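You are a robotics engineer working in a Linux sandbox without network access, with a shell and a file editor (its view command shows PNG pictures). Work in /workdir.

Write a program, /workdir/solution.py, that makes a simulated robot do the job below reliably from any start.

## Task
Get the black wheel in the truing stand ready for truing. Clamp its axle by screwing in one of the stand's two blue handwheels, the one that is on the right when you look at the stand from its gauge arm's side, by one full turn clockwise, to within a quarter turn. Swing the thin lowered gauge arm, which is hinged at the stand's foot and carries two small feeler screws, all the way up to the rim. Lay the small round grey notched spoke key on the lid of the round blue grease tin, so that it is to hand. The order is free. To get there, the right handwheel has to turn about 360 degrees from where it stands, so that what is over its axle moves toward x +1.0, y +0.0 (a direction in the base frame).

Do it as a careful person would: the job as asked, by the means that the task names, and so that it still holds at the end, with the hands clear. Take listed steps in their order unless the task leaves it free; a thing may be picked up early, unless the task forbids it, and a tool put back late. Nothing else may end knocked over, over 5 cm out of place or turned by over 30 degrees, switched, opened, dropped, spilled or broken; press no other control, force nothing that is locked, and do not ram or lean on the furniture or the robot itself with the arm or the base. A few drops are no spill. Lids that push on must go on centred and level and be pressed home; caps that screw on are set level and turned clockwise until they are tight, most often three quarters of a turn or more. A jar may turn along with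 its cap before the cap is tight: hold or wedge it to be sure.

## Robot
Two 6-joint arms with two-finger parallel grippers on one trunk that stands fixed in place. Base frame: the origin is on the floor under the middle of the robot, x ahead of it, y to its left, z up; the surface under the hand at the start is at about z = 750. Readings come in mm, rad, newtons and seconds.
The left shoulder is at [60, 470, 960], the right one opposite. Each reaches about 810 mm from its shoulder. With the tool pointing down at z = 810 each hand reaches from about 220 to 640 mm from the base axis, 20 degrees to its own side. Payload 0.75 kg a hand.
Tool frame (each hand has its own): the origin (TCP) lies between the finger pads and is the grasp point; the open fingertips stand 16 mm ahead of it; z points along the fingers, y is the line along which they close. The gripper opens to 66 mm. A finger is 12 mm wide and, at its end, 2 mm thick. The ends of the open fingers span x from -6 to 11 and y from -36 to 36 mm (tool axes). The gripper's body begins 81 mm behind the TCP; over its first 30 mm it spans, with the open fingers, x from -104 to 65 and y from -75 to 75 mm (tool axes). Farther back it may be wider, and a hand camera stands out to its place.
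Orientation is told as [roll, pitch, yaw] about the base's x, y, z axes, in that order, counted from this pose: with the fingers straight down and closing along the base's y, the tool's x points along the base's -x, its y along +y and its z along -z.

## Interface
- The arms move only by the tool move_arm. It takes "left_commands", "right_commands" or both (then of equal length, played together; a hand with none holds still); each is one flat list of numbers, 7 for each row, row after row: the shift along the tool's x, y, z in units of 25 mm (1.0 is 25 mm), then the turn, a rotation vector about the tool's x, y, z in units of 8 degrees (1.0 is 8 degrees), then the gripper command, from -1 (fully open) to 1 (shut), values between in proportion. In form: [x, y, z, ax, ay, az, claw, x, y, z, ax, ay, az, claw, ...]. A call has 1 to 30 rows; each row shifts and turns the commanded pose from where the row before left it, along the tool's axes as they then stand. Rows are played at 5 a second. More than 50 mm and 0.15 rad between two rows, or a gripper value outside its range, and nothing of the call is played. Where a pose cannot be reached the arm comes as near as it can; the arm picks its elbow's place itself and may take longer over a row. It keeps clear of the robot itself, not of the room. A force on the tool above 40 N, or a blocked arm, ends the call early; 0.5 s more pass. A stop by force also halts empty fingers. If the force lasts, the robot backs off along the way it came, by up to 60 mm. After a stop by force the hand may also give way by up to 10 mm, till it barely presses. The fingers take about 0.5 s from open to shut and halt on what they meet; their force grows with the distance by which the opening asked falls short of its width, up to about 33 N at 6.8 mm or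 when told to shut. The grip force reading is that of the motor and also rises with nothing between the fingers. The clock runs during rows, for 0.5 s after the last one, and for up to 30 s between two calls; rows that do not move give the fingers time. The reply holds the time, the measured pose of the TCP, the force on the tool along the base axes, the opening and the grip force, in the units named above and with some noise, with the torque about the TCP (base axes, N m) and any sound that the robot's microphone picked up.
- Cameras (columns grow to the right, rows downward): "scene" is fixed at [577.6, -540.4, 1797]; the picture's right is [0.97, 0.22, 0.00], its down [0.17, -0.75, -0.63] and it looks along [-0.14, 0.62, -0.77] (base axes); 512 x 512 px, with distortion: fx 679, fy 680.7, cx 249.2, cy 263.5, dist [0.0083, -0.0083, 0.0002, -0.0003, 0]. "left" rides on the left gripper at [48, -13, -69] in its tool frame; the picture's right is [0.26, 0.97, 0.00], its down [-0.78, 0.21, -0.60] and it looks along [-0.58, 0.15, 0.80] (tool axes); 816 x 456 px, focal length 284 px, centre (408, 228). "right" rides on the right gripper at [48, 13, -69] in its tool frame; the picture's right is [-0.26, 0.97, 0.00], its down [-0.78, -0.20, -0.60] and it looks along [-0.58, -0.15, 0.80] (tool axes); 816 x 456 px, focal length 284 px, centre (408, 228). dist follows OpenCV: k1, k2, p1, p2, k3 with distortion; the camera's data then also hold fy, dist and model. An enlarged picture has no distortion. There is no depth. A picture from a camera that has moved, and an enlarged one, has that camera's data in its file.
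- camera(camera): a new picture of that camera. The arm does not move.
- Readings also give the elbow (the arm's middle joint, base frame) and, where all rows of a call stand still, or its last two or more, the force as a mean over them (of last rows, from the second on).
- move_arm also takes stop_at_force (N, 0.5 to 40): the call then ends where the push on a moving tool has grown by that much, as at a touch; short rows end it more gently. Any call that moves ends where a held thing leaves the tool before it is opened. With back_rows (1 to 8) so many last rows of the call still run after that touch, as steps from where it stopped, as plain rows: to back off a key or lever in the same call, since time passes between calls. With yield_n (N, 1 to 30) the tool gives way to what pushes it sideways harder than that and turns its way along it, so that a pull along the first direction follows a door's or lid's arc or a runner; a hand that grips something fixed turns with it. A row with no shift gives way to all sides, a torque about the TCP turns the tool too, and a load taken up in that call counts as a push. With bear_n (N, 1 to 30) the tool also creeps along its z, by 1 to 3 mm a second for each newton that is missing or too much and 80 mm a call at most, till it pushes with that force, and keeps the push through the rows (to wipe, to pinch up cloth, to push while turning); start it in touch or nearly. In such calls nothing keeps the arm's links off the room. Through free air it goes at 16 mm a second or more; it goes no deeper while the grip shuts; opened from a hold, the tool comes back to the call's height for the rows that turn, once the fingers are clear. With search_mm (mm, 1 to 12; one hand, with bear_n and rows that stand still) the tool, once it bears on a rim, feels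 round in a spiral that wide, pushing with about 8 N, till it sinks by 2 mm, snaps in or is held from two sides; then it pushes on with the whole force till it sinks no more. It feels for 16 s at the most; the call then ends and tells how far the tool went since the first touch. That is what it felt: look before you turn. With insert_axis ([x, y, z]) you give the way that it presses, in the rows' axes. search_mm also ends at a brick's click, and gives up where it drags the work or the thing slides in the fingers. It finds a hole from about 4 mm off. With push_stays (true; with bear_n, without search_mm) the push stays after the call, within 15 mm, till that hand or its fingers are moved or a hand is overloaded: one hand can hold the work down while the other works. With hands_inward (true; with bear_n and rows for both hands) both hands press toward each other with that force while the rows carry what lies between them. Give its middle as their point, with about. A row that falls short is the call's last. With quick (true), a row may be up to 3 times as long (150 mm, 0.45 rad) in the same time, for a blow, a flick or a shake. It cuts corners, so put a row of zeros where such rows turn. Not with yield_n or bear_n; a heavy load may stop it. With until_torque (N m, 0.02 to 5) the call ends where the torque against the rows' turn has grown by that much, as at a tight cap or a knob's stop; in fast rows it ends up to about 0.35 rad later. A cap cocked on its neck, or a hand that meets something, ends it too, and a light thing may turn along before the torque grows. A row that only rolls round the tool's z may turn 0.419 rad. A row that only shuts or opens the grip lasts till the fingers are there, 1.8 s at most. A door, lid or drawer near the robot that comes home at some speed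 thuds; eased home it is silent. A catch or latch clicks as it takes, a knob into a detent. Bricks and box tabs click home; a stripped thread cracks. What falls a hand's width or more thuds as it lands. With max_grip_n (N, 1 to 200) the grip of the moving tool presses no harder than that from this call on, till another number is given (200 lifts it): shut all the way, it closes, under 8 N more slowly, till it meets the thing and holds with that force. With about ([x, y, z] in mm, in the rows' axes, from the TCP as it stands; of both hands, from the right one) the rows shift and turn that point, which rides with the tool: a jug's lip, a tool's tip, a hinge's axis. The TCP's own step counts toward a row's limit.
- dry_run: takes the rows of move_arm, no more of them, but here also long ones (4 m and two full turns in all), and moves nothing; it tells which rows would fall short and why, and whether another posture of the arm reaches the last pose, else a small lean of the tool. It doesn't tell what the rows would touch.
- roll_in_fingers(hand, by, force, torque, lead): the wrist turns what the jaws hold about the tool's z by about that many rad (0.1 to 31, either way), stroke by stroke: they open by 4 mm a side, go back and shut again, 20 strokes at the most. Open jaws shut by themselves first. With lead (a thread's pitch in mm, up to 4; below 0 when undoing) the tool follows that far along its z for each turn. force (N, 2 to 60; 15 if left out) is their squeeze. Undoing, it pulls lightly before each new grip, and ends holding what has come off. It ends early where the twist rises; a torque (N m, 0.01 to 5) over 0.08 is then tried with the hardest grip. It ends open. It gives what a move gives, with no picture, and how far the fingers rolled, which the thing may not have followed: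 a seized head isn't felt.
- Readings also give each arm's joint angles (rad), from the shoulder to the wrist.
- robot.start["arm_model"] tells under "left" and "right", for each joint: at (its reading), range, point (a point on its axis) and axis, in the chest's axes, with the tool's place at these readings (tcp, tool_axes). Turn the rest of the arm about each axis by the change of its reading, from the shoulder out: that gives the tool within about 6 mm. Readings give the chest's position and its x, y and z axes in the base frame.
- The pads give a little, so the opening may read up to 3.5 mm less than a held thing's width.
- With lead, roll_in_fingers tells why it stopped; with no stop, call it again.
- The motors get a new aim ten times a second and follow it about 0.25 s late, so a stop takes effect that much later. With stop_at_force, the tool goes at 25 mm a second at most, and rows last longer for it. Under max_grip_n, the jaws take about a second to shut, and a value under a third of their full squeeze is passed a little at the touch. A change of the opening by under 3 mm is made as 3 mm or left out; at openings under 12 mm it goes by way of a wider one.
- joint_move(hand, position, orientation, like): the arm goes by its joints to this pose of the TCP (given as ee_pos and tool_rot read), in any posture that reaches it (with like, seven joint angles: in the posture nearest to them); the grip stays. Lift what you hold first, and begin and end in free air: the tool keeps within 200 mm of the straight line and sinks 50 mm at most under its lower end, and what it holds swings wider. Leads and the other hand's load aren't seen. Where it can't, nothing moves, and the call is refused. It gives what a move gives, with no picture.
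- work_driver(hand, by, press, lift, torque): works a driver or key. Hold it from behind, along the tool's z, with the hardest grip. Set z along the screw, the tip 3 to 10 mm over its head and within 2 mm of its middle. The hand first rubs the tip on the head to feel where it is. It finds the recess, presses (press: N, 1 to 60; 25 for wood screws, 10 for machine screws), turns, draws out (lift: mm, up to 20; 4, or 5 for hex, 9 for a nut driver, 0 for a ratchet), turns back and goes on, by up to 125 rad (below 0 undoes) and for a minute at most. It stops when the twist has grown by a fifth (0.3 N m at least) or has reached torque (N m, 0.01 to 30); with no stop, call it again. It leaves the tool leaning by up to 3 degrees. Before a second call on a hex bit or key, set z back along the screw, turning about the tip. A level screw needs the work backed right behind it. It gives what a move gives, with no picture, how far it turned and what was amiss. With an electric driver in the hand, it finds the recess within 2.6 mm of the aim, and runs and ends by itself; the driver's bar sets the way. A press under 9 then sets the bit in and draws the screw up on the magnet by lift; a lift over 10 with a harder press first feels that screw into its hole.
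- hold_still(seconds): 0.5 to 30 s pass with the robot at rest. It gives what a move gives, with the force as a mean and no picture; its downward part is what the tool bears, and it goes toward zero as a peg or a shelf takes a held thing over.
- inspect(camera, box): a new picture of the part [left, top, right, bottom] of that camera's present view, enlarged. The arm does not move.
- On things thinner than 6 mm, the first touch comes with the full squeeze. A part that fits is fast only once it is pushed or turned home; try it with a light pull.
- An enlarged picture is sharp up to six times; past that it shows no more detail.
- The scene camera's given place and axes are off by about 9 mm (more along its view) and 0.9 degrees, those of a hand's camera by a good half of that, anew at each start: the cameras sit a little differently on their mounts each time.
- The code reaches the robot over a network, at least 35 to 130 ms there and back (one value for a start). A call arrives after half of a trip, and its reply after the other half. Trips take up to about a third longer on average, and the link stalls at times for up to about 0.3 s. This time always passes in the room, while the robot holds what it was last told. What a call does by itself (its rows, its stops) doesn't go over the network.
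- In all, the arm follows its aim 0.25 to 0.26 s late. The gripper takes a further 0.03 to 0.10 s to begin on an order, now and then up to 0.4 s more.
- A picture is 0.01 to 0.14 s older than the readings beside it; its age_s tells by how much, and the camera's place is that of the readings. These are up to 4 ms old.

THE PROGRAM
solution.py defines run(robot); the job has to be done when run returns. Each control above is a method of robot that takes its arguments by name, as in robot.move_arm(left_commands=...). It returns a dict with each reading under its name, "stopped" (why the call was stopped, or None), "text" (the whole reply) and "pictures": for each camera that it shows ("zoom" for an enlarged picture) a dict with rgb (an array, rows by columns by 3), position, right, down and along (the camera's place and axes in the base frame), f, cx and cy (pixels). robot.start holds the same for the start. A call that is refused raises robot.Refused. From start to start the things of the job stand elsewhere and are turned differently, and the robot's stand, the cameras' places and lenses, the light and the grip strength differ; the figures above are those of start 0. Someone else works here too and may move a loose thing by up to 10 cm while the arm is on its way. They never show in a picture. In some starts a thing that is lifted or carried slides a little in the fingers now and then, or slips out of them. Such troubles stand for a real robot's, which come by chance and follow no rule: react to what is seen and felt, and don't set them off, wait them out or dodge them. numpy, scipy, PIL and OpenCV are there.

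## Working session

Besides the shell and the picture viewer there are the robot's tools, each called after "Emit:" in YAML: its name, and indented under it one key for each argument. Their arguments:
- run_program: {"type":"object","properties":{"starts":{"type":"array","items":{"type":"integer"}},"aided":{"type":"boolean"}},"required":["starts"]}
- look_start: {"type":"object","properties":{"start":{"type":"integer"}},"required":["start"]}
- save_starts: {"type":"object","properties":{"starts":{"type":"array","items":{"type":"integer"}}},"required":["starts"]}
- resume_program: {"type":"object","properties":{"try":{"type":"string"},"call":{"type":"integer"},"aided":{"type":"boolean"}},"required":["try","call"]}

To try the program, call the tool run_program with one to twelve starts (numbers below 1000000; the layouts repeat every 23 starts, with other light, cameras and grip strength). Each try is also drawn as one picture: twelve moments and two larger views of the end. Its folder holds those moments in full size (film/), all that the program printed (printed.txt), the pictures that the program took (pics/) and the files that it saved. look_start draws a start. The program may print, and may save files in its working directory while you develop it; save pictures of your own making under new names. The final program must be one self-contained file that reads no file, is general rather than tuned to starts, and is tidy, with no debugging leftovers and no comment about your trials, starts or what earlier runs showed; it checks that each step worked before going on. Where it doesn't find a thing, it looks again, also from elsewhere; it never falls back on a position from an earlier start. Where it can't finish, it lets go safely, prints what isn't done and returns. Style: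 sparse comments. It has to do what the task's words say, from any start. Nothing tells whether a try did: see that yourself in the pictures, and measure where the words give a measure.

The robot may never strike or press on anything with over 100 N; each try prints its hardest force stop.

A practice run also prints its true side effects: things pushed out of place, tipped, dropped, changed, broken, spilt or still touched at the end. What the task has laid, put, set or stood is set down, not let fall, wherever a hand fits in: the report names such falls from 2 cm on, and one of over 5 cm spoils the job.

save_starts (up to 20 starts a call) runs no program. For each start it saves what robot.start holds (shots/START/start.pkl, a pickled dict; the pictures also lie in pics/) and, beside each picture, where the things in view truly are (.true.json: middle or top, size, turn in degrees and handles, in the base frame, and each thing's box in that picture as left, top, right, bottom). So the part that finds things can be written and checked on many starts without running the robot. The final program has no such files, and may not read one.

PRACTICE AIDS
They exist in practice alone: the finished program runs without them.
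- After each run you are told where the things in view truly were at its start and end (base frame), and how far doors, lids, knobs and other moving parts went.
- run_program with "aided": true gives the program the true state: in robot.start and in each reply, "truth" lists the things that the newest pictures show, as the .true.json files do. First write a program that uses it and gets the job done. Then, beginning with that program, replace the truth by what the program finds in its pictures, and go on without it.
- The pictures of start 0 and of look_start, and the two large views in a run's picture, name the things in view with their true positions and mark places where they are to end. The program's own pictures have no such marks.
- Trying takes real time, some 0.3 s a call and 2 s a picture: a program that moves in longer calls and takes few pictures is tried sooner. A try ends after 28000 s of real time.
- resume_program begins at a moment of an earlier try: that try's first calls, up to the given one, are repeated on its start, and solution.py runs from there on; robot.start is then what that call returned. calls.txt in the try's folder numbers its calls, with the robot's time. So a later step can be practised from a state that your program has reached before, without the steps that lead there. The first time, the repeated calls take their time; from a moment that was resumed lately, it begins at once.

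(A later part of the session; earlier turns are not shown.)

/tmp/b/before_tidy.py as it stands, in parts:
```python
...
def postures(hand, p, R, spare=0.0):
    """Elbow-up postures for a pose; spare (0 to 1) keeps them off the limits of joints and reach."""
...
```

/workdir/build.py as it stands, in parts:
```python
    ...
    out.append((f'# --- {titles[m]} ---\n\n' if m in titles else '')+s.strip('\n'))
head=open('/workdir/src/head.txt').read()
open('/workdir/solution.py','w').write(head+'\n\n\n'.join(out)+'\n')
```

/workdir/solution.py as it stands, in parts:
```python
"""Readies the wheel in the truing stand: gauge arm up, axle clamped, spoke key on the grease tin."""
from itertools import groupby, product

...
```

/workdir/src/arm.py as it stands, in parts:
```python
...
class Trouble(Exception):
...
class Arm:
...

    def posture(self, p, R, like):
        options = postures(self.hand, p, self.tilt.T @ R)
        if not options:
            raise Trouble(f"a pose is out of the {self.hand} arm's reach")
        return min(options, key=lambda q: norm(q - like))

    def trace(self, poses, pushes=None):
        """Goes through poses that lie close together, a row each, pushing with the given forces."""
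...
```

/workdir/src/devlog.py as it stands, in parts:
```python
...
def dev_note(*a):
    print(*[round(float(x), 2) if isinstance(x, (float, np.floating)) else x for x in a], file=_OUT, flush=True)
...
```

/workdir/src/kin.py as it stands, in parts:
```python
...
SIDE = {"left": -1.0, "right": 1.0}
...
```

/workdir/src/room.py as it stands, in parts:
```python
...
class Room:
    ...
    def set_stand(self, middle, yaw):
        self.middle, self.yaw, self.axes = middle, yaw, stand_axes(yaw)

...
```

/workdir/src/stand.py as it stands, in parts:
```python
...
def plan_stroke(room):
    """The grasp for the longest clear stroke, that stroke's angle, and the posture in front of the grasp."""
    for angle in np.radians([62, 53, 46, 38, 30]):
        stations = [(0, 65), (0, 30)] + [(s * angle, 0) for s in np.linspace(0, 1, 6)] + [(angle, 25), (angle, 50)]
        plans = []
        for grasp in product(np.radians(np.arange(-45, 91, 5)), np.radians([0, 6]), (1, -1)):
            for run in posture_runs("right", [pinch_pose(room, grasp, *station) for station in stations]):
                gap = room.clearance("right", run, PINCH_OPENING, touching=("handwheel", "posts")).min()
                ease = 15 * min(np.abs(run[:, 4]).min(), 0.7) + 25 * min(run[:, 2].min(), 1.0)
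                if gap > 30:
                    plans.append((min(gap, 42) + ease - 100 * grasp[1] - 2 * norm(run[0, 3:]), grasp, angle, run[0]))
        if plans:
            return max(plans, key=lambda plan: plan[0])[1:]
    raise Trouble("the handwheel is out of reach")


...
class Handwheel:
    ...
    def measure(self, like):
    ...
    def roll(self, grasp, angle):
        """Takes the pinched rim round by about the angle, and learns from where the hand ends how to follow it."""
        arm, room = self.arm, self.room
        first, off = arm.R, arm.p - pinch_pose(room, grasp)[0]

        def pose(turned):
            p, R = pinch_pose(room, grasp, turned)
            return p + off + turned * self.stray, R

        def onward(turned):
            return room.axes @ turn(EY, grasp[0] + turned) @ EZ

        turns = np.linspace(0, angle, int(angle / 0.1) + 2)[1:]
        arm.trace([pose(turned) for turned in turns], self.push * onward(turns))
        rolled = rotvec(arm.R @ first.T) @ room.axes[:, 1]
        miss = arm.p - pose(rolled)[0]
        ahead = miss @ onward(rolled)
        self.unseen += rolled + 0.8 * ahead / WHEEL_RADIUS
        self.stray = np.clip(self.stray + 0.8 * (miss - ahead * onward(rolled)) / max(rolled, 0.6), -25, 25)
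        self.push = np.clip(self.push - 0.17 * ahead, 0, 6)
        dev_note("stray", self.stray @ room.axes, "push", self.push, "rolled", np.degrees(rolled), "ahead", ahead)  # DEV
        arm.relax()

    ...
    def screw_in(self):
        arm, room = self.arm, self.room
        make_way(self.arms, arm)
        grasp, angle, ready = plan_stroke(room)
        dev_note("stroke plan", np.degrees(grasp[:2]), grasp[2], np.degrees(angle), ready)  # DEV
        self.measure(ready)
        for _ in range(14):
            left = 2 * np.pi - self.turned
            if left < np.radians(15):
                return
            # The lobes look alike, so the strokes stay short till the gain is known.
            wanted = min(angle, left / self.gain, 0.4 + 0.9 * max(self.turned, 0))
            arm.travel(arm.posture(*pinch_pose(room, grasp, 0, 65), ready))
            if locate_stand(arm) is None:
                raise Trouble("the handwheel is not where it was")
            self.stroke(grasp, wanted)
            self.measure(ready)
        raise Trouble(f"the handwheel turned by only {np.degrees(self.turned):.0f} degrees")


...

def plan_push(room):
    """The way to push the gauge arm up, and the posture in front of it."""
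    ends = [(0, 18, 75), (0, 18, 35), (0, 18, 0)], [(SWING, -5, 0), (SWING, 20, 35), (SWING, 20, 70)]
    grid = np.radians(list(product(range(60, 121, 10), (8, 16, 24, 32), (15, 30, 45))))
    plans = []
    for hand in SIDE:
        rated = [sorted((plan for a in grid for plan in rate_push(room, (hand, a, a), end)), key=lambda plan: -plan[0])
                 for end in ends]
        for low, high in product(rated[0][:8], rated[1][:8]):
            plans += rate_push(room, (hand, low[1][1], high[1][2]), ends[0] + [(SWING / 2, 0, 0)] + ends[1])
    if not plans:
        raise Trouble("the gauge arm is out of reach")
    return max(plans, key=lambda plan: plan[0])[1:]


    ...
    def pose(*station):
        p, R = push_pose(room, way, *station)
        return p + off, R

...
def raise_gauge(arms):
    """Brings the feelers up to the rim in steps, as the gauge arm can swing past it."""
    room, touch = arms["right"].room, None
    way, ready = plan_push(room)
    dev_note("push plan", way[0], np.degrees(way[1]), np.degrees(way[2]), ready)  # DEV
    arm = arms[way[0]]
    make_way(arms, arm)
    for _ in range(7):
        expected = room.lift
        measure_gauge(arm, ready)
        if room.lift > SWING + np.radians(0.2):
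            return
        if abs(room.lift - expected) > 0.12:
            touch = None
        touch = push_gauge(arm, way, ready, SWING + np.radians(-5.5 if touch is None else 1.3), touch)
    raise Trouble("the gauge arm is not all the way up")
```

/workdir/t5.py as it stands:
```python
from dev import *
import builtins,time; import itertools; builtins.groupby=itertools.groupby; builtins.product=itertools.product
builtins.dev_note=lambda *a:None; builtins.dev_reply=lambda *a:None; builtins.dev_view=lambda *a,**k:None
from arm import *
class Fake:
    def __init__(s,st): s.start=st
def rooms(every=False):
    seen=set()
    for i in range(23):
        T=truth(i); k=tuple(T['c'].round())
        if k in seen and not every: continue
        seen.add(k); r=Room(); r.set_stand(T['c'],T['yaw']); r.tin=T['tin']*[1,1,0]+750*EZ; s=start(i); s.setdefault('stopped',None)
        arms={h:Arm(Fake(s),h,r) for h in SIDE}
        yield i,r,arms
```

Emit:
run_program:
  starts: [47,48,49,50,52,53,54,55,56,57,58,59]

```text
start 47: the program ran to its end; ended at 301 s after 154 calls; force stops 0; side effects: none; picture: runs/030_start47/film.png
truly, at the start (base frame, mm): right handwheel middle [606.0, -83.0, 1092.0], turned to -360.0 degrees (shut 2160.0, open -3240.0); gauge arm middle [462.0, 76.0, 856.0], turned to 30.2 degrees (shut 0.0, open 32.0); round spoke key middle [403.0, 58.0, 753.0], turned 59.0 degrees; blue grease tin middle [265.0, 271.0, 786.0], turned -32.0 degrees; left handwheel middle [606.0, 210.0, 1106.0], turned to 0.0 degrees (shut 540.0, open -5400.0); left feeler screw middle [345.0, 113.0, 914.0], turned to 0.0 degrees (shut 2160.0, open -1440.0)
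truly, at the end (base frame, mm): right handwheel middle [616.0, -79.0, 1092.0], turned to -9.7 degrees (shut 2160.0, open -3240.0); gauge arm middle [494.0, 72.0, 920.0], turned to -1.4 degrees (shut 0.0, open 32.0); round spoke key middle [268.0, 270.0, 825.0], turned 135.0 degrees; blue grease tin middle [266.0, 271.0, 786.0], turned -32.0 degrees; left handwheel middle [607.0, 212.0, 1106.0], turned to -0.0 degrees (shut 540.0, open -5400.0); left feeler screw middle [424.0, 104.0, 1031.0], turned to 0.0 degrees (shut 2160.0, open -1440.0)
truly, parts that move: right handwheel turns from 2160 (shut) to -3240 (open) degrees: -360 at the start, -360 to -9.7 on the way, -9.7 at the end; gauge arm turns from 0 (shut) to 32 (open) degrees: 30.2 at the start, -1.4 to 31.6 on the way, -1.4 at the end; left handwheel turns from 540 (shut) to -5400 (open) degrees: 0 at the start, 0 to 0 on the way, -0 at the end; left feeler screw turns from 2160 (shut) to -1440 (open) degrees: 0 at the start, 0 to 0 on the way, 0 at the end; spare bronze wheel axle turns from 0 (shut) to 360 (open) degrees: 0.1 at the start, 0.1 to 0.1 on the way, 0.1 at the end; hub flanges turns from 0 (shut) to 4 (open) degrees: -0.2 at the start, -0.3 to -0.2 on the way, -0.3 at the end; wheel hub turns from 0 (shut) to 4 (open) degrees: -0.2 at the start, -0.2 to 0.4 on the way, 0.4 at the end; right axle cup slides from 12 (shut) to -18 (open) mm: -2 at the start, -2 to -0.1 on the way, -0.1 at the end
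Done: the axle is clamped, the gauge arm is up and the spoke key lies on the tin.

start 48: the program ran to its end; ended at 324 s after 168 calls; force stops 0; side effects: none; picture: runs/030_start48/film.png
truly, at the start (base frame, mm): right handwheel middle [606.0, -83.0, 1092.0], turned to -360.0 degrees (shut 2160.0, open -3240.0); gauge arm middle [462.0, 76.0, 856.0], turned to 30.2 degrees (shut 0.0, open 32.0); round spoke key middle [388.0, 189.0, 753.0], turned -98.0 degrees; blue grease tin middle [390.0, 364.0, 786.0], turned 56.0 degrees; left handwheel middle [606.0, 210.0, 1106.0], turned to 0.0 degrees (shut 540.0, open -5400.0); left feeler screw middle [345.0, 113.0, 914.0], turned to 0.0 degrees (shut 2160.0, open -1440.0)
truly, at the end (base frame, mm): right handwheel middle [605.0, -83.0, 1092.0], turned to -0.9 degrees (shut 2160.0, open -3240.0); gauge arm middle [489.0, 72.0, 919.0], turned to -1.2 degrees (shut 0.0, open 32.0); round spoke key middle [398.0, 364.0, 825.0], turned -38.0 degrees; blue grease tin middle [390.0, 364.0, 786.0], turned 56.0 degrees; left feeler screw middle [420.0, 108.0, 1030.0], turned to 0.0 degrees (shut 2160.0, open -1440.0); left handwheel middle [608.0, 208.0, 1106.0], turned to -0.0 degrees (shut 540.0, open -5400.0); spoke nipple middle [419.0, 58.0, 1147.0], turned to -20.0 degrees (shut 720.0, open -900.0); spoke nipple middle [413.0, 56.0, 1104.0], turned to -75.0 degrees (shut 720.0, open -900.0); spoke nipple middle [417.0, 61.0, 1061.0], turned to -220.0 degrees (shut 720.0, open -900.0); spoke nipple middle [435.0, 52.0, 1187.0], turned to -270.0 degrees (shut 720.0, open -900.0)
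truly, parts that move: right handwheel turns from 2160 (shut) to -3240 (open) degrees: -360 at the start, -360.1 to -0.9 on the way, -0.9 at the end; gauge arm turns from 0 (shut) to 32 (open) degrees: 30.2 at the start, -1.2 to 31.9 on the way, -1.2 at the end; left handwheel turns from 540 (shut) to -5400 (open) degrees: 0 at the start, 0 to 0 on the way, -0 at the end; left feeler screw turns from 2160 (shut) to -1440 (open) degrees: 0 at the start, 0 to 0 on the way, 0 at the end; wheel hub turns from 0 (shut) to 4 (open) degrees: -0.2 at the start, -0.2 to 0.4 on the way, 0.4 at the end; spare bronze wheel axle turns from 0 (shut) to 360 (open) degrees: 0.1 at the start, 0 to 0.1 on the way, 0 at the end; hub flanges turns from 0 (shut) to 4 (open) degrees: -0.2 at the start, -0.3 to -0.2 on the way, -0.3 at the end; right axle cup slides from 12 (shut) to -18 (open) mm: -2 at the start, -2 to -0 on the way, -0 at the end
Done: the axle is clamped, the gauge arm is up and the spoke key lies on the tin.

start 49: the program ran to its end; ended at 324 s after 157 calls; force stops 0; side effects: none; picture: runs/030_start49/film.png
truly, at the start (base frame, mm): right handwheel middle [656.0, -233.0, 1092.0], turned to -360.0 degrees (shut 2160.0, open -3240.0); gauge arm middle [512.0, -74.0, 856.0], turned to 30.2 degrees (shut 0.0, open 32.0); round spoke key middle [291.0, -60.0, 753.0], turned 170.0 degrees; blue grease tin middle [346.0, 164.0, 786.0], turned -23.0 degrees; right feeler screw middle [395.0, -131.0, 910.0], turned to -0.0 degrees (shut 2160.0, open -1440.0); thick timber block middle [340.0, 700.0, 795.0], turned -87.0 degrees; 20 inch knobbly tyre middle [554.0, 705.0, 876.0], turned -60.0 degrees
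truly, at the end (base frame, mm): right handwheel middle [662.0, -231.0, 1092.0], turned to -12.0 degrees (shut 2160.0, open -3240.0); gauge arm middle [542.0, -80.0, 920.0], turned to -1.6 degrees (shut 0.0, open 32.0); round spoke key middle [349.0, 161.0, 825.0], turned 97.0 degrees; blue grease tin middle [346.0, 164.0, 786.0], turned -23.0 degrees; right feeler screw middle [475.0, -141.0, 1027.0], turned to -0.0 degrees (shut 2160.0, open -1440.0)
truly, parts that move: right handwheel turns from 2160 (shut) to -3240 (open) degrees: -360 at the start, -360 to -12 on the way, -12 at the end; gauge arm turns from 0 (shut) to 32 (open) degrees: 30.2 at the start, -1.6 to 31.8 on the way, -1.6 at the end; right feeler screw turns from 2160 (shut) to -1440 (open) degrees: -0 at the start, -0 to -0 on the way, -0 at the end; right axle cup slides from 12 (shut) to -18 (open) mm: -2 at the start, -2 to -0.1 on the way, -0.1 at the end; wheel hub turns from 0 (shut) to 4 (open) degrees: 0.4 at the start, -0.2 to 0.4 on the way, -0.2 at the end; black bicycle wheel axle turns from 0 (shut) to 360 (open) degrees: 0.8 at the start, 0.5 to 0.8 on the way, 0.5 at the end; hub flanges turns from 0 (shut) to 4 (open) degrees: -0.3 at the start, -0.3 to -0.3 on the way, -0.3 at the end; spare bronze wheel axle turns from 0 (shut) to 360 (open) degrees: 0.1 at the start, 0 to 0.1 on the way, 0 at the end
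Done: the axle is clamped, the gauge arm is up and the spoke key lies on the tin.

start 50: the program ran to its end; ended at 340 s after 177 calls; force stops 0; side effects: none; picture: runs/030_start50/film.png
truly, at the start (base frame, mm): right handwheel middle [656.0, -133.0, 1092.0], turned to -360.0 degrees (shut 2160.0, open -3240.0); gauge arm middle [512.0, 26.0, 856.0], turned to 30.2 degrees (shut 0.0, open 32.0); round spoke key middle [272.0, 208.0, 753.0], turned 126.0 degrees; blue grease tin middle [434.0, 253.0, 786.0], turned 85.0 degrees
truly, at the end (base frame, mm): right handwheel middle [654.0, -131.0, 1092.0], turned to -2.5 degrees (shut 2160.0, open -3240.0); gauge arm middle [538.0, 23.0, 919.0], turned to -1.1 degrees (shut 0.0, open 32.0); round spoke key middle [437.0, 257.0, 825.0], turned 141.0 degrees; blue grease tin middle [434.0, 253.0, 786.0], turned 85.0 degrees
truly, parts that move: right handwheel turns from 2160 (shut) to -3240 (open) degrees: -360 at the start, -360 to -2.5 on the way, -2.5 at the end; gauge arm turns from 0 (shut) to 32 (open) degrees: 30.2 at the start, -1.1 to 31.9 on the way, -1.1 at the end; right axle cup slides from 12 (shut) to -18 (open) mm: -2 at the start, -2 to -0 on the way, -0 at the end; wheel hub turns from 0 (shut) to 4 (open) degrees: -0.2 at the start, -0.2 to -0.2 on the way, -0.2 at the end; spare bronze wheel axle turns from 0 (shut) to 360 (open) degrees: 0.1 at the start, 0 to 0.1 on the way, 0 at the end; hub flanges turns from 0 (shut) to 4 (open) degrees: -0.2 at the start, -0.3 to -0.2 on the way, -0.2 at the end; black bicycle wheel axle turns from 0 (shut) to 360 (open) degrees: 0.8 at the start, 0.4 to 0.8 on the way, 0.8 at the end; wheel hub turns from 0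 (shut) to 4 (open) degrees: 0.4 at the start, 0.4 to 0.4 on the way, 0.4 at the end
Done: the axle is clamped, the gauge arm is up and the spoke key lies on the tin.

start 52: the program ran to its end; ended at 279 s after 152 calls; force stops 0; side effects: none; picture: runs/030_start52/film.png
truly, at the start (base frame, mm): right handwheel middle [656.0, -183.0, 1092.0], turned to -360.0 degrees (shut 2160.0, open -3240.0); gauge arm middle [512.0, -24.0, 856.0], turned to 30.2 degrees (shut 0.0, open 32.0); round spoke key middle [346.0, 89.0, 753.0], turned 126.0 degrees; blue grease tin middle [329.0, 261.0, 786.0], turned 48.0 degrees
truly, at the end (base frame, mm): right handwheel middle [666.0, -179.0, 1092.0], turned to -8.3 degrees (shut 2160.0, open -3240.0); gauge arm middle [544.0, -28.0, 920.0], turned to -1.4 degrees (shut 0.0, open 32.0); round spoke key middle [333.0, 272.0, 825.0], turned 126.0 degrees; blue grease tin middle [329.0, 261.0, 786.0], turned 48.0 degrees; right feeler screw middle [477.0, -90.0, 1026.0], turned to -0.0 degrees (shut 2160.0, open -1440.0)
truly, parts that move: right handwheel turns from 2160 (shut) to -3240 (open) degrees: -360 at the start, -360 to -8.3 on the way, -8.3 at the end; gauge arm turns from 0 (shut) to 32 (open) degrees: 30.2 at the start, -1.4 to 31.5 on the way, -1.4 at the end; right axle cup slides from 12 (shut) to -18 (open) mm: -2 at the start, -2 to -0 on the way, -0 at the end; hub flanges turns from 0 (shut) to 4 (open) degrees: -0.2 at the start, -0.2 to -0.2 on the way, -0.2 at the end; spare bronze wheel axle turns from 0 (shut) to 360 (open) degrees: 0.1 at the start, 0.1 to 0.1 on the way, 0.1 at the end; wheel hub turns from 0 (shut) to 4 (open) degrees: -0.2 at the start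, -0.2 to -0.2 on the way, -0.2 at the end; wheel hub turns from 0 (shut) to 4 (open) degrees: 0.4 at the start, 0.4 to 0.4 on the way, 0.4 at the end; black bicycle wheel axle turns from 0 (shut) to 360 (open) degrees: 0.8 at the start, 0.6 to 0.9 on the way, 0.9 at the end
Done: the axle is clamped, the gauge arm is up and the spoke key lies on the tin.

start 53: the program ran to its end; ended at 403 s after 195 calls; force stops 0; side effects: none; picture: runs/030_start53/film.png
truly, at the start (base frame, mm): right handwheel middle [656.0, -83.0, 1092.0], turned to -360.0 degrees (shut 2160.0, open -3240.0); gauge arm middle [512.0, 76.0, 856.0], turned to 30.2 degrees (shut 0.0, open 32.0); round spoke key middle [302.0, 87.0, 753.0], turned 87.0 degrees; blue grease tin middle [406.0, 292.0, 786.0], turned 127.0 degrees; left feeler screw middle [395.0, 113.0, 914.0], turned to 0.0 degrees (shut 2160.0, open -1440.0); left handwheel middle [656.0, 210.0, 1106.0], turned to 0.0 degrees (shut 540.0, open -5400.0)
truly, at the end (base frame, mm): right handwheel middle [655.0, -82.0, 1092.0], turned to -100.0 degrees (shut 2160.0, open -3240.0); gauge arm middle [539.0, 73.0, 919.0], turned to -1.0 degrees (shut 0.0, open 32.0); round spoke key middle [411.0, 285.0, 825.0], turned 112.0 degrees; blue grease tin middle [406.0, 292.0, 786.0], turned 127.0 degrees; left feeler screw middle [469.0, 108.0, 1029.0], turned to 0.0 degrees (shut 2160.0, open -1440.0); left handwheel middle [658.0, 209.0, 1106.0], turned to -0.0 degrees (shut 540.0, open -5400.0)
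truly, parts that move: right handwheel turns from 2160 (shut) to -3240 (open) degrees: -360 at the start, -360 to -100 on the way, -100 at the end; gauge arm turns from 0 (shut) to 32 (open) degrees: 30.2 at the start, -1 to 31.6 on the way, -1 at the end; left feeler screw turns from 2160 (shut) to -1440 (open) degrees: 0 at the start, 0 to 0 on the way, 0 at the end; left handwheel turns from 540 (shut) to -5400 (open) degrees: 0 at the start, 0 to 0 on the way, -0 at the end; right axle cup slides from 12 (shut) to -18 (open) mm: -2 at the start, -2 to -0.6 on the way, -0.6 at the end; wheel hub turns from 0 (shut) to 4 (open) degrees: -0.2 at the start, -0.2 to -0.2 on the way, -0.2 at the end; hub flanges turns from 0 (shut) to 4 (open) degrees: -0.2 at the start, -0.3 to -0.2 on the way, -0.3 at the end; spare bronze wheel axle turns from 0 (shut) to 360 (open) degrees: 0.1 at the start, 0 to 0.1 on the way, 0 at the end
trouble: a pose is out of the right arm's reach
trouble: a pose is out of the right arm's reach
trouble: a pose is out of the right arm's reach
trouble: a pose is out of the right arm's reach
Not done: clamping the axle (a pose is out of the right arm's reach).

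start 54: the program ran to its end; ended at 325 s after 158 calls; force stops 0; side effects: none; picture: runs/030_start54/film.png
truly, at the start (base frame, mm): right handwheel middle [656.0, -233.0, 1092.0], turned to -360.0 degrees (shut 2160.0, open -3240.0); gauge arm middle [512.0, -74.0, 856.0], turned to 30.2 degrees (shut 0.0, open 32.0); round spoke key middle [272.0, -74.0, 753.0], turned 155.0 degrees; blue grease tin middle [337.0, 150.0, 786.0], turned -140.0 degrees; thick timber block middle [340.0, 700.0, 795.0], turned -87.0 degrees; right feeler screw middle [395.0, -131.0, 910.0], turned to -0.0 degrees (shut 2160.0, open -1440.0); 20 inch knobbly tyre middle [554.0, 705.0, 876.0], turned -60.0 degrees
truly, at the end (base frame, mm): right handwheel middle [666.0, -230.0, 1092.0], turned to 2.2 degrees (shut 2160.0, open -3240.0); gauge arm middle [544.0, -80.0, 920.0], turned to -1.6 degrees (shut 0.0, open 32.0); round spoke key middle [332.0, 148.0, 825.0], turned 79.0 degrees; blue grease tin middle [337.0, 150.0, 786.0], turned -140.0 degrees; right feeler screw middle [477.0, -142.0, 1027.0], turned to -0.0 degrees (shut 2160.0, open -1440.0); 20 inch knobbly tyre middle [554.0, 705.0, 876.0], turned -60.0 degrees
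truly, parts that move: right handwheel turns from 2160 (shut) to -3240 (open) degrees: -360 at the start, -360 to 2.2 on the way, 2.2 at the end; gauge arm turns from 0 (shut) to 32 (open) degrees: 30.2 at the start, -1.6 to 31.8 on the way, -1.6 at the end; right feeler screw turns from 2160 (shut) to -1440 (open) degrees: -0 at the start, -0 to -0 on the way, -0 at the end; right axle cup slides from 12 (shut) to -18 (open) mm: -2 at the start, -2 to -0 on the way, 0 at the end; wheel hub turns from 0 (shut) to 4 (open) degrees: 0.4 at the start, 0.4 to 0.4 on the way, 0.4 at the end; hub flanges turns from 0 (shut) to 4 (open) degrees: -0.3 at the start, -0.3 to -0.2 on the way, -0.2 at the end; black bicycle wheel axle turns from 0 (shut) to 360 (open) degrees: 0.8 at the start, 0.7 to 1.1 on the way, 1 at the end; spare bronze wheel axle turns from 0 (shut) to 360 (open) degrees: 0.1 at the start, 0.1 to 0.1 on the way, 0.1 at the end
Done: the axle is clamped, the gauge arm is up and the spoke key lies on the tin.

start 55: the program ran to its end; ended at 316 s after 157 calls; force stops 1, the hardest at 45 N; side effects: none; picture: runs/030_start55/film.png
truly, at the start (base frame, mm): right handwheel middle [606.0, -183.0, 1092.0], turned to -360.0 degrees (shut 2160.0, open -3240.0); gauge arm middle [462.0, -24.0, 856.0], turned to 30.2 degrees (shut 0.0, open 32.0); round spoke key middle [386.0, 96.0, 753.0], turned -4.0 degrees; blue grease tin middle [289.0, 275.0, 786.0], turned 151.0 degrees
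truly, at the end (base frame, mm): right handwheel middle [610.0, -181.0, 1092.0], turned to -0.8 degrees (shut 2160.0, open -3240.0); gauge arm middle [490.0, -28.0, 919.0], turned to -1.1 degrees (shut 0.0, open 32.0); round spoke key middle [291.0, 279.0, 825.0], turned 41.0 degrees; blue grease tin middle [289.0, 275.0, 786.0], turned 151.0 degrees; right feeler screw middle [421.0, -89.0, 1025.0], turned to -0.0 degrees (shut 2160.0, open -1440.0); spoke nipple middle [436.0, -50.0, 1186.0], turned to -270.0 degrees (shut 720.0, open -900.0); spoke nipple middle [420.0, -45.0, 1146.0], turned to -20.0 degrees (shut 720.0, open -900.0); spoke nipple middle [415.0, -46.0, 1103.0], turned to -75.0 degrees (shut 720.0, open -900.0)
truly, parts that move: right handwheel turns from 2160 (shut) to -3240 (open) degrees: -360 at the start, -360 to -0.7 on the way, -0.8 at the end; gauge arm turns from 0 (shut) to 32 (open) degrees: 30.2 at the start, -1.1 to 31.8 on the way, -1.1 at the end; right axle cup slides from 12 (shut) to -18 (open) mm: -2 at the start, -2 to -0 on the way, -0 at the end; wheel hub turns from 0 (shut) to 4 (open) degrees: -0.2 at the start, -0.2 to -0.2 on the way, -0.2 at the end; spare bronze wheel axle turns from 0 (shut) to 360 (open) degrees: 0.1 at the start, 0.1 to 0.1 on the way, 0.1 at the end; hub flanges turns from 0 (shut) to 4 (open) degrees: -0.2 at the start, -0.2 to -0.2 on the way, -0.2 at the end; black bicycle wheel axle turns from 0 (shut) to 360 (open) degrees: 0.8 at the start, 0.4 to 0.8 on the way, 0.6 at the end; hub flanges turns from 0 (shut) to 4 (open) degrees: -0.3 at the start, -0.3 to -0.3 on the way, -0.3 at the end
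Done: the axle is clamped, the gauge arm is up and the spoke key lies on the tin.

start 56: the program ran to its end; ended at 382 s after 180 calls; force stops 0; side effects: none; picture: runs/030_start56/film.png
truly, at the start (base frame, mm): right handwheel middle [706.0, -183.0, 1092.0], turned to -360.0 degrees (shut 2160.0, open -3240.0); gauge arm middle [562.0, -24.0, 856.0], turned to 30.2 degrees (shut 0.0, open 32.0); round spoke key middle [414.0, 40.0, 753.0], turned -25.0 degrees; blue grease tin middle [458.0, 164.0, 786.0], turned -119.0 degrees
truly, at the end (base frame, mm): right handwheel middle [706.0, -181.0, 1092.0], turned to 11.3 degrees (shut 2160.0, open -3240.0); gauge arm middle [588.0, -28.0, 919.0], turned to -1.1 degrees (shut 0.0, open 32.0); round spoke key middle [455.0, 162.0, 825.0], turned 67.0 degrees; blue grease tin middle [458.0, 164.0, 786.0], turned -119.0 degrees
truly, parts that move: right handwheel turns from 2160 (shut) to -3240 (open) degrees: -360 at the start, -360 to 11.3 on the way, 11.3 at the end; gauge arm turns from 0 (shut) to 32 (open) degrees: 30.2 at the start, -1.1 to 32 on the way, -1.1 at the end; right axle cup slides from 12 (shut) to -18 (open) mm: -2 at the start, -2 to 0.1 on the way, 0.1 at the end; hub flanges turns from 0 (shut) to 4 (open) degrees: -0.2 at the start, -0.2 to -0.2 on the way, -0.2 at the end; spare bronze wheel axle turns from 0 (shut) to 360 (open) degrees: 0.1 at the start, 0 to 0.1 on the way, 0 at the end; wheel hub turns from 0 (shut) to 4 (open) degrees: -0.2 at the start, -0.2 to -0.2 on the way, -0.2 at the end; hub flanges turns from 0 (shut) to 4 (open) degrees: -0.3 at the start, -0.3 to -0.3 on the way, -0.3 at the end; wheel hub turns from 0 (shut)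 to 4 (open) degrees: 0.4 at the start, 0.4 to 0.4 on the way, 0.4 at the end
trouble: the spoke key is not where it was
Done: the axle is clamped, the gauge arm is up and the spoke key lies on the tin.

start 57: the program ran to its end; ended at 330 s after 163 calls; force stops 0; side effects: none; picture: runs/030_start57/film.png
truly, at the start (base frame, mm): right handwheel middle [656.0, -133.0, 1092.0], turned to -360.0 degrees (shut 2160.0, open -3240.0); gauge arm middle [512.0, 26.0, 856.0], turned to 30.2 degrees (shut 0.0, open 32.0); round spoke key middle [236.0, 177.0, 753.0], turned -163.0 degrees; blue grease tin middle [394.0, 287.0, 786.0], turned 26.0 degrees
truly, at the end (base frame, mm): right handwheel middle [663.0, -129.0, 1092.0], turned to -2.2 degrees (shut 2160.0, open -3240.0); gauge arm middle [541.0, 22.0, 918.0], turned to -0.6 degrees (shut 0.0, open 32.0); round spoke key middle [394.0, 284.0, 825.0], turned 152.0 degrees; blue grease tin middle [394.0, 287.0, 786.0], turned 26.0 degrees
truly, parts that move: right handwheel turns from 2160 (shut) to -3240 (open) degrees: -360 at the start, -360 to -2.2 on the way, -2.2 at the end; gauge arm turns from 0 (shut) to 32 (open) degrees: 30.2 at the start, -0.6 to 32 on the way, -0.6 at the end; right axle cup slides from 12 (shut) to -18 (open) mm: -2 at the start, -2 to -0 on the way, -0 at the end; hub flanges turns from 0 (shut) to 4 (open) degrees: -0.2 at the start, -0.2 to -0.2 on the way, -0.2 at the end; spare bronze wheel axle turns from 0 (shut) to 360 (open) degrees: 0.1 at the start, 0.1 to 0.1 on the way, 0.1 at the end; wheel hub turns from 0 (shut) to 4 (open) degrees: -0.2 at the start, -0.2 to -0.2 on the way, -0.2 at the end; wheel hub turns from 0 (shut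) to 4 (open) degrees: 0.4 at the start, 0.4 to 0.4 on the way, 0.4 at the end; hub flanges turns from 0 (shut) to 4 (open) degrees: -0.3 at the start, -0.3 to -0.3 on the way, -0.3 at the end
Done: the axle is clamped, the gauge arm is up and the spoke key lies on the tin.

start 58: the program ran to its end; ended at 312 s after 158 calls; force stops 0; side effects: none; picture: runs/030_start58/film.png
truly, at the start (base frame, mm): right handwheel middle [656.0, -133.0, 1092.0], turned to -360.0 degrees (shut 2160.0, open -3240.0); gauge arm middle [512.0, 26.0, 856.0], turned to 30.2 degrees (shut 0.0, open 32.0); round spoke key middle [241.0, 185.0, 753.0], turned 47.0 degrees; blue grease tin middle [386.0, 368.0, 786.0], turned 138.0 degrees
truly, at the end (base frame, mm): right handwheel middle [662.0, -131.0, 1092.0], turned to -5.5 degrees (shut 2160.0, open -3240.0); gauge arm middle [542.0, 21.0, 919.0], turned to -0.9 degrees (shut 0.0, open 32.0); round spoke key middle [389.0, 374.0, 825.0], turned 1.0 degrees; blue grease tin middle [386.0, 368.0, 786.0], turned 138.0 degrees
truly, parts that move: right handwheel turns from 2160 (shut) to -3240 (open) degrees: -360 at the start, -360 to -5.5 on the way, -5.5 at the end; gauge arm turns from 0 (shut) to 32 (open) degrees: 30.2 at the start, -0.9 to 31.7 on the way, -0.9 at the end; right axle cup slides from 12 (shut) to -18 (open) mm: -2 at the start, -2 to -0 on the way, -0 at the end; spare bronze wheel axle turns from 0 (shut) to 360 (open) degrees: 0.1 at the start, 0.1 to 0.1 on the way, 0.1 at the end; wheel hub turns from 0 (shut) to 4 (open) degrees: -0.2 at the start, -0.2 to -0.2 on the way, -0.2 at the end; hub flanges turns from 0 (shut) to 4 (open) degrees: -0.2 at the start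, -0.2 to -0.2 on the way, -0.2 at the end; hub flanges turns from 0 (shut) to 4 (open) degrees: -0.3 at the start, -0.3 to -0.3 on the way, -0.3 at the end; black bicycle wheel axle turns from 0 (shut) to 360 (open) degrees: 0.8 at the start, 0.4 to 0.8 on the way, 0.5 at the end
Done: the axle is clamped, the gauge arm is up and the spoke key lies on the tin.

start 59: the program ran to its end; ended at 291 s after 144 calls; force stops 0; side effects: none; picture: runs/030_start59/film.png
truly, at the start (base frame, mm): right handwheel middle [656.0, -133.0, 1092.0], turned to -360.0 degrees (shut 2160.0, open -3240.0); gauge arm middle [512.0, 26.0, 856.0], turned to 30.2 degrees (shut 0.0, open 32.0); round spoke key middle [275.0, 24.0, 753.0], turned 173.0 degrees; blue grease tin middle [395.0, 278.0, 786.0], turned -7.0 degrees
truly, at the end (base frame, mm): right handwheel middle [659.0, -130.0, 1092.0], turned to -6.4 degrees (shut 2160.0, open -3240.0); gauge arm middle [541.0, 23.0, 920.0], turned to -1.7 degrees (shut 0.0, open 32.0); round spoke key middle [397.0, 276.0, 825.0], turned -157.0 degrees; blue grease tin middle [395.0, 278.0, 786.0], turned -7.0 degrees
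truly, parts that move: right handwheel turns from 2160 (shut) to -3240 (open) degrees: -360 at the start, -360.1 to -6.4 on the way, -6.4 at the end; gauge arm turns from 0 (shut) to 32 (open) degrees: 30.2 at the start, -1.7 to 31.7 on the way, -1.7 at the end; hub flanges turns from 0 (shut) to 4 (open) degrees: -0.2 at the start, -0.2 to -0.2 on the way, -0.2 at the end; spare bronze wheel axle turns from 0 (shut) to 360 (open) degrees: 0.1 at the start, 0.1 to 0.1 on the way, 0.1 at the end; wheel hub turns from 0 (shut) to 4 (open) degrees: -0.2 at the start, -0.2 to -0.2 on the way, -0.2 at the end; wheel hub turns from 0 (shut) to 4 (open) degrees: 0.4 at the start, 0.4 to 0.4 on the way, 0.4 at the end; hub flanges turns from 0 (shut) to 4 (open) degrees: -0.3 at the start, -0.3 to -0.3 on the way, -0.3 at the end; black bicycle wheel axle turns from 0 (shut) to 360 (open) degrees: 0.8 at the start, 0.7 to 0.9 on the way, 0.7 at the end
Done: the axle is clamped, the gauge arm is up and the spoke key lies on the tin.
```

```bash
cd /workdir; grep -n "stroke plan\|TROUBLE\|^turned\|^stray\|  middle\|^survey" runs/030_start53/dev.txt | cut -c1-150 | head -70; grep -n -m1 -B9 TROUBLE runs/030_start53/dev.txt | cut -c1-170;  grep -h "stroke plan" runs/0[23]*_start{7,30,53,10,56}/dev.txt
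```

```text
5:survey [ 635.7   34.5 1098.4] -0.6 0.74
6:stroke plan [-35.   0.] 1 62.0 [ 0.9  0.9  1.4  0.7 -1.5 -0.6]
15:  middle [ 666.5   40.3 1099. ] tilt [ 0.2 -1.   1.4]
23:  middle [ 668.5   37.1 1096.5] tilt [ 0.6 -1.5  1.6]
31:stray [-2.2  2.4 -0.5] push 2.86 rolled 22.9 ahead -2.12
41:  middle [ 665.3   40.3 1098.5] tilt [ 0.  -1.3  1.4]
44:turned 22.38 true 0 moved 20.05 error 2.33
50:  middle [ 666.5   38.3 1094.7] tilt [ 0.3 -1.9  1.9]
62:stray [-2.4  5.7 -0.4] push 3.42 rolled 43.01 ahead -3.29
72:  middle [ 664.6   41.4 1097.9] tilt [-0.1 -1.1  2.1]
75:turned 63.94 true 0 moved 38.59 error 1.13
81:  middle [ 666.9   38.2 1093.8] tilt [ 0.3 -0.8  2.2]
93:stray [-3.3  8.5 -0. ] push 3.23 rolled 61.35 ahead 1.11
103:  middle [ 664.3   40.7 1098.1] tilt [ 0.  -1.2  2.1]
106:turned 133.0 true 0 moved 62.84 error 2.4
112:  middle [ 666.2   38.9 1093.1] tilt [ 0.4 -0.9  2.6]
124:stray [-2.2  9.  -0.6] push 3.63 rolled 61.91 ahead -2.32
134:  middle [ 663.4   41.2 1097.9] tilt [-0.  -0.9  2.3]
137:turned 194.26 true 0 moved 58.79 error -2.05
143:  middle [ 667.8   38.2 1095.7] tilt [ 0.8 -0.8  2.6]
155:stray [-1.8 11.4 -0.7] push 4.25 rolled 61.85 ahead -3.68
165:  middle [ 665.    40.6 1096.6] tilt [-0.   0.7  1.9]
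168:turned 257.38 true 0 moved 56.9 error 2.41
174:  middle [ 668.8   39.4 1092.9] tilt [ 0.2 -0.1  2.3]
184:TROUBLE a pose is out of the right arm's reach
193:survey [ 636.3   33.4 1098.4] -1.32 0.7
194:stroke plan [-35.   0.] 1 62.0 [ 0.9  0.9  1.4  0.7 -1.5 -0.6]
202:  middle [ 667.5   39.6 1097.6] tilt [ 0.1 -0.7  1.2]
205:turned 257.05 true 0 moved 0.0 error -0.33
211:  middle [ 669.8   37.8 1095.9] tilt [ 0.4 -1.2  1.5]
219:TROUBLE a pose is out of the right arm's reach
229:survey [ 636.4   33.  1098.4] -1.51 0.7
230:stroke plan [-35.   0.] 1 62.0 [ 0.9  0.9  1.4  0.7 -1.5 -0.6]
238:  middle [ 667.6   39.  1097.9] tilt [ 0.2 -0.7  1.1]
241:turned 258.03 true 0 moved 0.0 error 0.99
247:  middle [ 669.4   37.6 1095.2] tilt [ 0.3 -1.2  1.4]
253:TROUBLE a pose is out of the right arm's reach
263:survey [ 636.4   33.  1098.4] -1.52 0.7
264:stroke plan [-35.   0.] 1 62.0 [ 0.9  0.9  1.4  0.7 -1.5 -0.6]
272:  middle [ 667.4   38.9 1097.5] tilt [ 0.  -0.7  1.1]
275:turned 257.93 true 0 moved 0.0 error -0.11
281:  middle [ 669.3   37.8 1095.1] tilt [ 0.3 -1.2  1.4]
289:TROUBLE a pose is out of the right arm's reach
316:  middle [ 666.5   40.2 1098.3] tilt [ 0.5 -0.5  1.1]
322:  middle [ 669.    42.5 1101.7] tilt [0.2 0.1 1.4]
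340:  middle [ 668.1   42.6 1099.4] tilt [-0.2  0.2  1. ]
361:  middle [ 668.7   42.5 1099.1] tilt [-0.3  0.2  1. ]
429:  middle [ 668.2   42.4 1099.3] tilt [-0.3  0.2  0.9]
175-    r 160.2 [ 616.7  -98.9 1049.3] lag [ 0.  9. 19. -3. -5. 12.] F [-18. -16.   4.] w 42.0  
176-      off [ 0.5 -1.  -3.6] [-0.1  0.   0.2]
177-    r 161.0 [ 617.3  -98.  1054. ] lag [-4. 54. 12. -1.  1.  6.] F [ 7.  7. -8.] w 42.0  
178-      off [ 1.1 -0.1  1.1] [-0.1  0.1  0. ]
179-    r 162.0 [ 636.4  -98.5 1063. ] lag [ 4.  4. 20.  4. -4.  4.] F [-19. -18.   4.] w 42.0  
180-      off [-0.2  0.3 -4.2] [-0.3  0.4 -0. ]
181-    r 162.8 [ 637.   -98.2 1069.6] lag [ 4. 58.  5.  5. -1. -0.] F [-2. -0. -8.] w 42.0  
182-      off [0.4 0.6 2.4] [ 0.2 -0.3 -0. ]
183-    r 164.2 [ 636.9  -97.9 1070.1] lag [ 5. 58.  4.  7.  1. -2.] F [-8. -6. -1.] w 10.1  
184:TROUBLE a pose is out of the right arm's reach
stroke plan [-40.   6.] 1 62.0 [ 0.8  1.   1.2  0.5 -1.5 -0.5]
stroke plan [-40.   6.] 1 62.0 [ 0.8  1.   1.2  0.5 -1.5 -0.5]
stroke plan [-35.   0.] 1 62.0 [ 0.9  0.9  1.4  0.7 -1.5 -0.6]
stroke plan [-35.   0.] 1 62.0 [ 0.9  0.9  1.4  0.7 -1.5 -0.6]
stroke plan [-35.   0.] 1 62.0 [ 0.9  0.9  1.4  0.7 -1.5 -0.6]
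stroke plan [-35.   0.] 1 62.0 [ 0.9  0.9  1.4  0.7 -1.5 -0.6]
stroke plan [-35.   6.] 1 62.0 [ 0.6  0.8  1.4  0.4 -1.4 -0.4]
stroke plan [-35.   6.] 1 62.0 [ 0.6  0.8  1.4  0.4 -1.4 -0.4]
stroke plan [-35.   0.] 1 62.0 [ 0.6  0.8  1.4  0.5 -1.4 -0.4]grep: runs/0[23]*_start30/dev.txt: No such file or directory
```

```bash
cd /workdir && python3 - <<'E'
def sub(f,*pairs):
    s=open(f).read()
    for a,b in pairs:
        assert s.count(a)==1,(f,a,s.count(a))
        s=s.replace(a,b)
    open(f,'w').write(s)
sub('src/head.txt',('import groupby, product','import groupby, product, takewhile'))
sub('src/arm.py',('''    def posture(self, p, R, like):''','''    def reaches(self, p, R):
        return bool(postures(self.hand, p, self.tilt.T @ R, 0.2))

    def posture(self, p, R, like):'''))
sub('src/stand.py',
('''        turns = np.linspace(0, angle, int(angle / 0.1) + 2)[1:]
        arm.trace(''','''        turns = np.linspace(0, angle, int(angle / 0.1) + 2)[1:]
        turns = np.array(list(takewhile(lambda turned: arm.reaches(*pose(turned)), turns)))
        if not len(turns):
            raise Trouble("the handwheel is out of reach")
        arm.trace('''),
('''        grasp, angle, ready = plan_stroke(room)
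        dev_note("stroke plan", np.degrees(grasp[:2]), grasp[2], np.degrees(angle), ready)  # DEV
        self.measure(ready)
''','''        self.measure(plan_stroke(room)[2])
        grasp, angle, ready = plan_stroke(room)
        dev_note("stroke plan", np.degrees(grasp[:2]), grasp[2], np.degrees(angle), ready)  # DEV
'''),
('def plan_push(room):','def plan_push(room, hands):'),
('''    plans = []
    for hand in SIDE:
        rated =''','''    plans = []
    for hand in hands:
        rated ='''),
('''    way, ready = plan_push(room)
''','''    way, ready = plan_push(room, arms)
'''),
('''        if abs(room.lift - expected) > 0.12:
            touch = None
''','''        if touch is None or abs(room.lift - expected) > 0.12:
            touch, (way, ready) = None, plan_push(room, [arm.hand])
            dev_note("push replan", way[0], np.degrees(way[1]), np.degrees(way[2]), ready)  # DEV
'''),
)
E
sed -i 's/builtins.product=itertools.product/builtins.product=itertools.product; builtins.takewhile=itertools.takewhile/' t5.py
cat > t33.py <<'E'
from t5 import *
from stand import *
from multiprocessing import Pool
RS=[(i,r) for i,r,A in rooms()]
def work(k):
    i,r=RS[k]; c,y=r.middle.copy(),r.yaw; rng=np.random.default_rng(i); S=[];P=[]; t0=time.time()
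    for n in range(8):
        a=n*np.pi/4; d=np.array([np.cos(a),np.sin(a),0])*28+[0,0,rng.uniform(-10,10)]
        r.set_stand(c+d,y+rng.normal()*.02)
        try: g,an,_=plan_stroke(r); S.append('%d/%d'%(np.degrees(g[0]).round(),np.degrees(an).round()))
        except Trouble: S.append('X')
        p=''
        for h in SIDE:
            try: plan_push(r,[h]); p+=h[0]
            except Trouble: p+='-'
        try: p+=plan_push(r,SIDE)[0][0][0].upper()
        except Trouble: p+='X'
        P.append(p)
    return i,c[:2].round(),' '.join(S),' '.join(P),round(time.time()-t0)
if __name__=='__main__':
    for o in Pool(2).imap(work,range(len(RS))): print(*o)
E
python3 t33.py
```

```text
0 [656.   7.] -35/62 -35/62 -35/62 -30/62 -30/62 -30/62 -30/62 -35/62 lrL lrL lrR lrR lrR lrL lrL lrR 53
1 [606.  57.] -35/62 -35/62 -35/62 -30/62 -30/62 -30/62 -30/62 -30/62 lrL lrL lrR lrR lrR lrR lrL lrL 54
3 [656. -93.] -30/62 -30/62 -25/62 -25/62 -30/62 -30/62 -30/62 -30/62 lrL lrR lrR lrR lrR lrR lrL lrL 52
5 [ 469. -459.] 20/62 30/62 25/62 25/62 30/62 30/62 30/62 25/62 -rR -rR -rR --X --X --X -rR -rR 15
6 [656. -43.] -30/62 -30/62 -30/62 -30/62 -25/62 -25/62 -30/62 -30/62 lrL lrL lrL lrR lrL lrL lrL lrL 50
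7 [656.  57.] -35/53 -35/46 -35/53 -35/62 -35/62 -30/62 -35/62 -40/62 lrR lrR -rR -rR lrR lrR lrR lrR 51
9 [606. -43.] -25/62 -25/62 -25/62 -20/62 -20/62 -25/62 -25/62 -25/62 lrL lrL lrR lrR lrL lrL lrL lrL 50
10 [706. -43.] -40/62 -40/62 -35/62 -35/62 -30/62 -30/62 -30/62 -35/62 -rR -rR -rR lrR -rR lrR lrR lrR 43
15 [ 505. -494.] 5/62 20/62 20/62 25/62 30/62 25/62 25/62 25/62 -rR -rR -rR -rR -rR -rR -rR -rR 22
18 [ 505. -424.] 20/62 25/62 20/62 25/62 30/62 30/62 20/62 20/62 -rR -rR -rR -rR -rR -rR -rR -rR 20
```

```bash
cd /workdir; grep -n "plan_push\|plan_stroke\|reaches" src/stand.py src/arm.py; for d in runs/0[23]*_start{5,28,51}; do [ -f $d/dev.txt ] && echo $d $(grep "^survey" $d/dev.txt | head -1 | cut -c1-45) $(awk '/^  middle/{m=$0} /^push plan/{print substr(m,1,32)}' $d/dev.txt); done
cat > t34.py <<'E'
from t5 import *
from stand import *
from multiprocessing import Pool
i,r,A=[x for x in rooms() if x[0]==5][0]; c=r.middle.copy(); y=r.yaw
def work(d):
    r.set_stand(c+[d[0],d[1],0],y)
    try: w,_=plan_push(r,['right']); return 'ok'
    except Trouble: return 'X '
if __name__=='__main__':
    xs=(-30,-22,-15,-8,0); ys=(-24,-12,0,12,24)
    o=Pool(2).map(work,[(a,b) for a in xs for b in ys])
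    for k,a in enumerate(xs): print(a,o[5*k:5*k+5])
E
python3 t34.py
```

```text
src/stand.py:81:def plan_stroke(room):
src/stand.py:158:        turns = np.array(list(takewhile(lambda turned: arm.reaches(*pose(turned)), turns)))
src/stand.py:185:        self.measure(plan_stroke(room)[2])
src/stand.py:186:        grasp, angle, ready = plan_stroke(room)
src/stand.py:245:def plan_push(room, hands):
src/stand.py:301:    way, ready = plan_push(room, arms)
src/stand.py:311:            touch, (way, ready) = None, plan_push(room, [arm.hand])
src/arm.py:144:    def reaches(self, p, R):
runs/020_start5 survey [ 460.8 -463.7 1098.4] -44.88 0.74 middle [ 471.9 -469.5 1091.9] middle [ 485. -460.8 1100.8]
runs/027_start5 survey [ 460.8 -463.7 1098.4] -44.88 0.0 middle [ 469.5 -459.6 1087.7] middle [ 486. -465.9 1102.4]
runs/029_start5 survey [ 460.8 -463.7 1098.4] -44.88 0.0 middle [ 469.2 -460.7 1088.9] middle [ 483. -468.9 1100.7]
runs/023_start28 survey [ 451.3 -483.3 1098.4] -44.19 0.67 middle [ 467.8 -465.9 1091.5] middle [ 486.7 -467.6 1101.6]
runs/028_start51 survey [ 490.3 -463. 1098.4] -44.32 0.75 middle [ 471.6 -462.6 1092.5] middle [ 486.2 -468.9 1096.5]
-30 ['X ', 'X ', 'X ', 'X ', 'X ']
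-22 ['X ', 'X ', 'X ', 'X ', 'X ']
-15 ['X ', 'X ', 'X ', 'X ', 'X ']
-8 ['ok', 'ok', 'ok', 'ok', 'ok']
0 ['ok', 'ok', 'ok', 'ok', 'ok']
```

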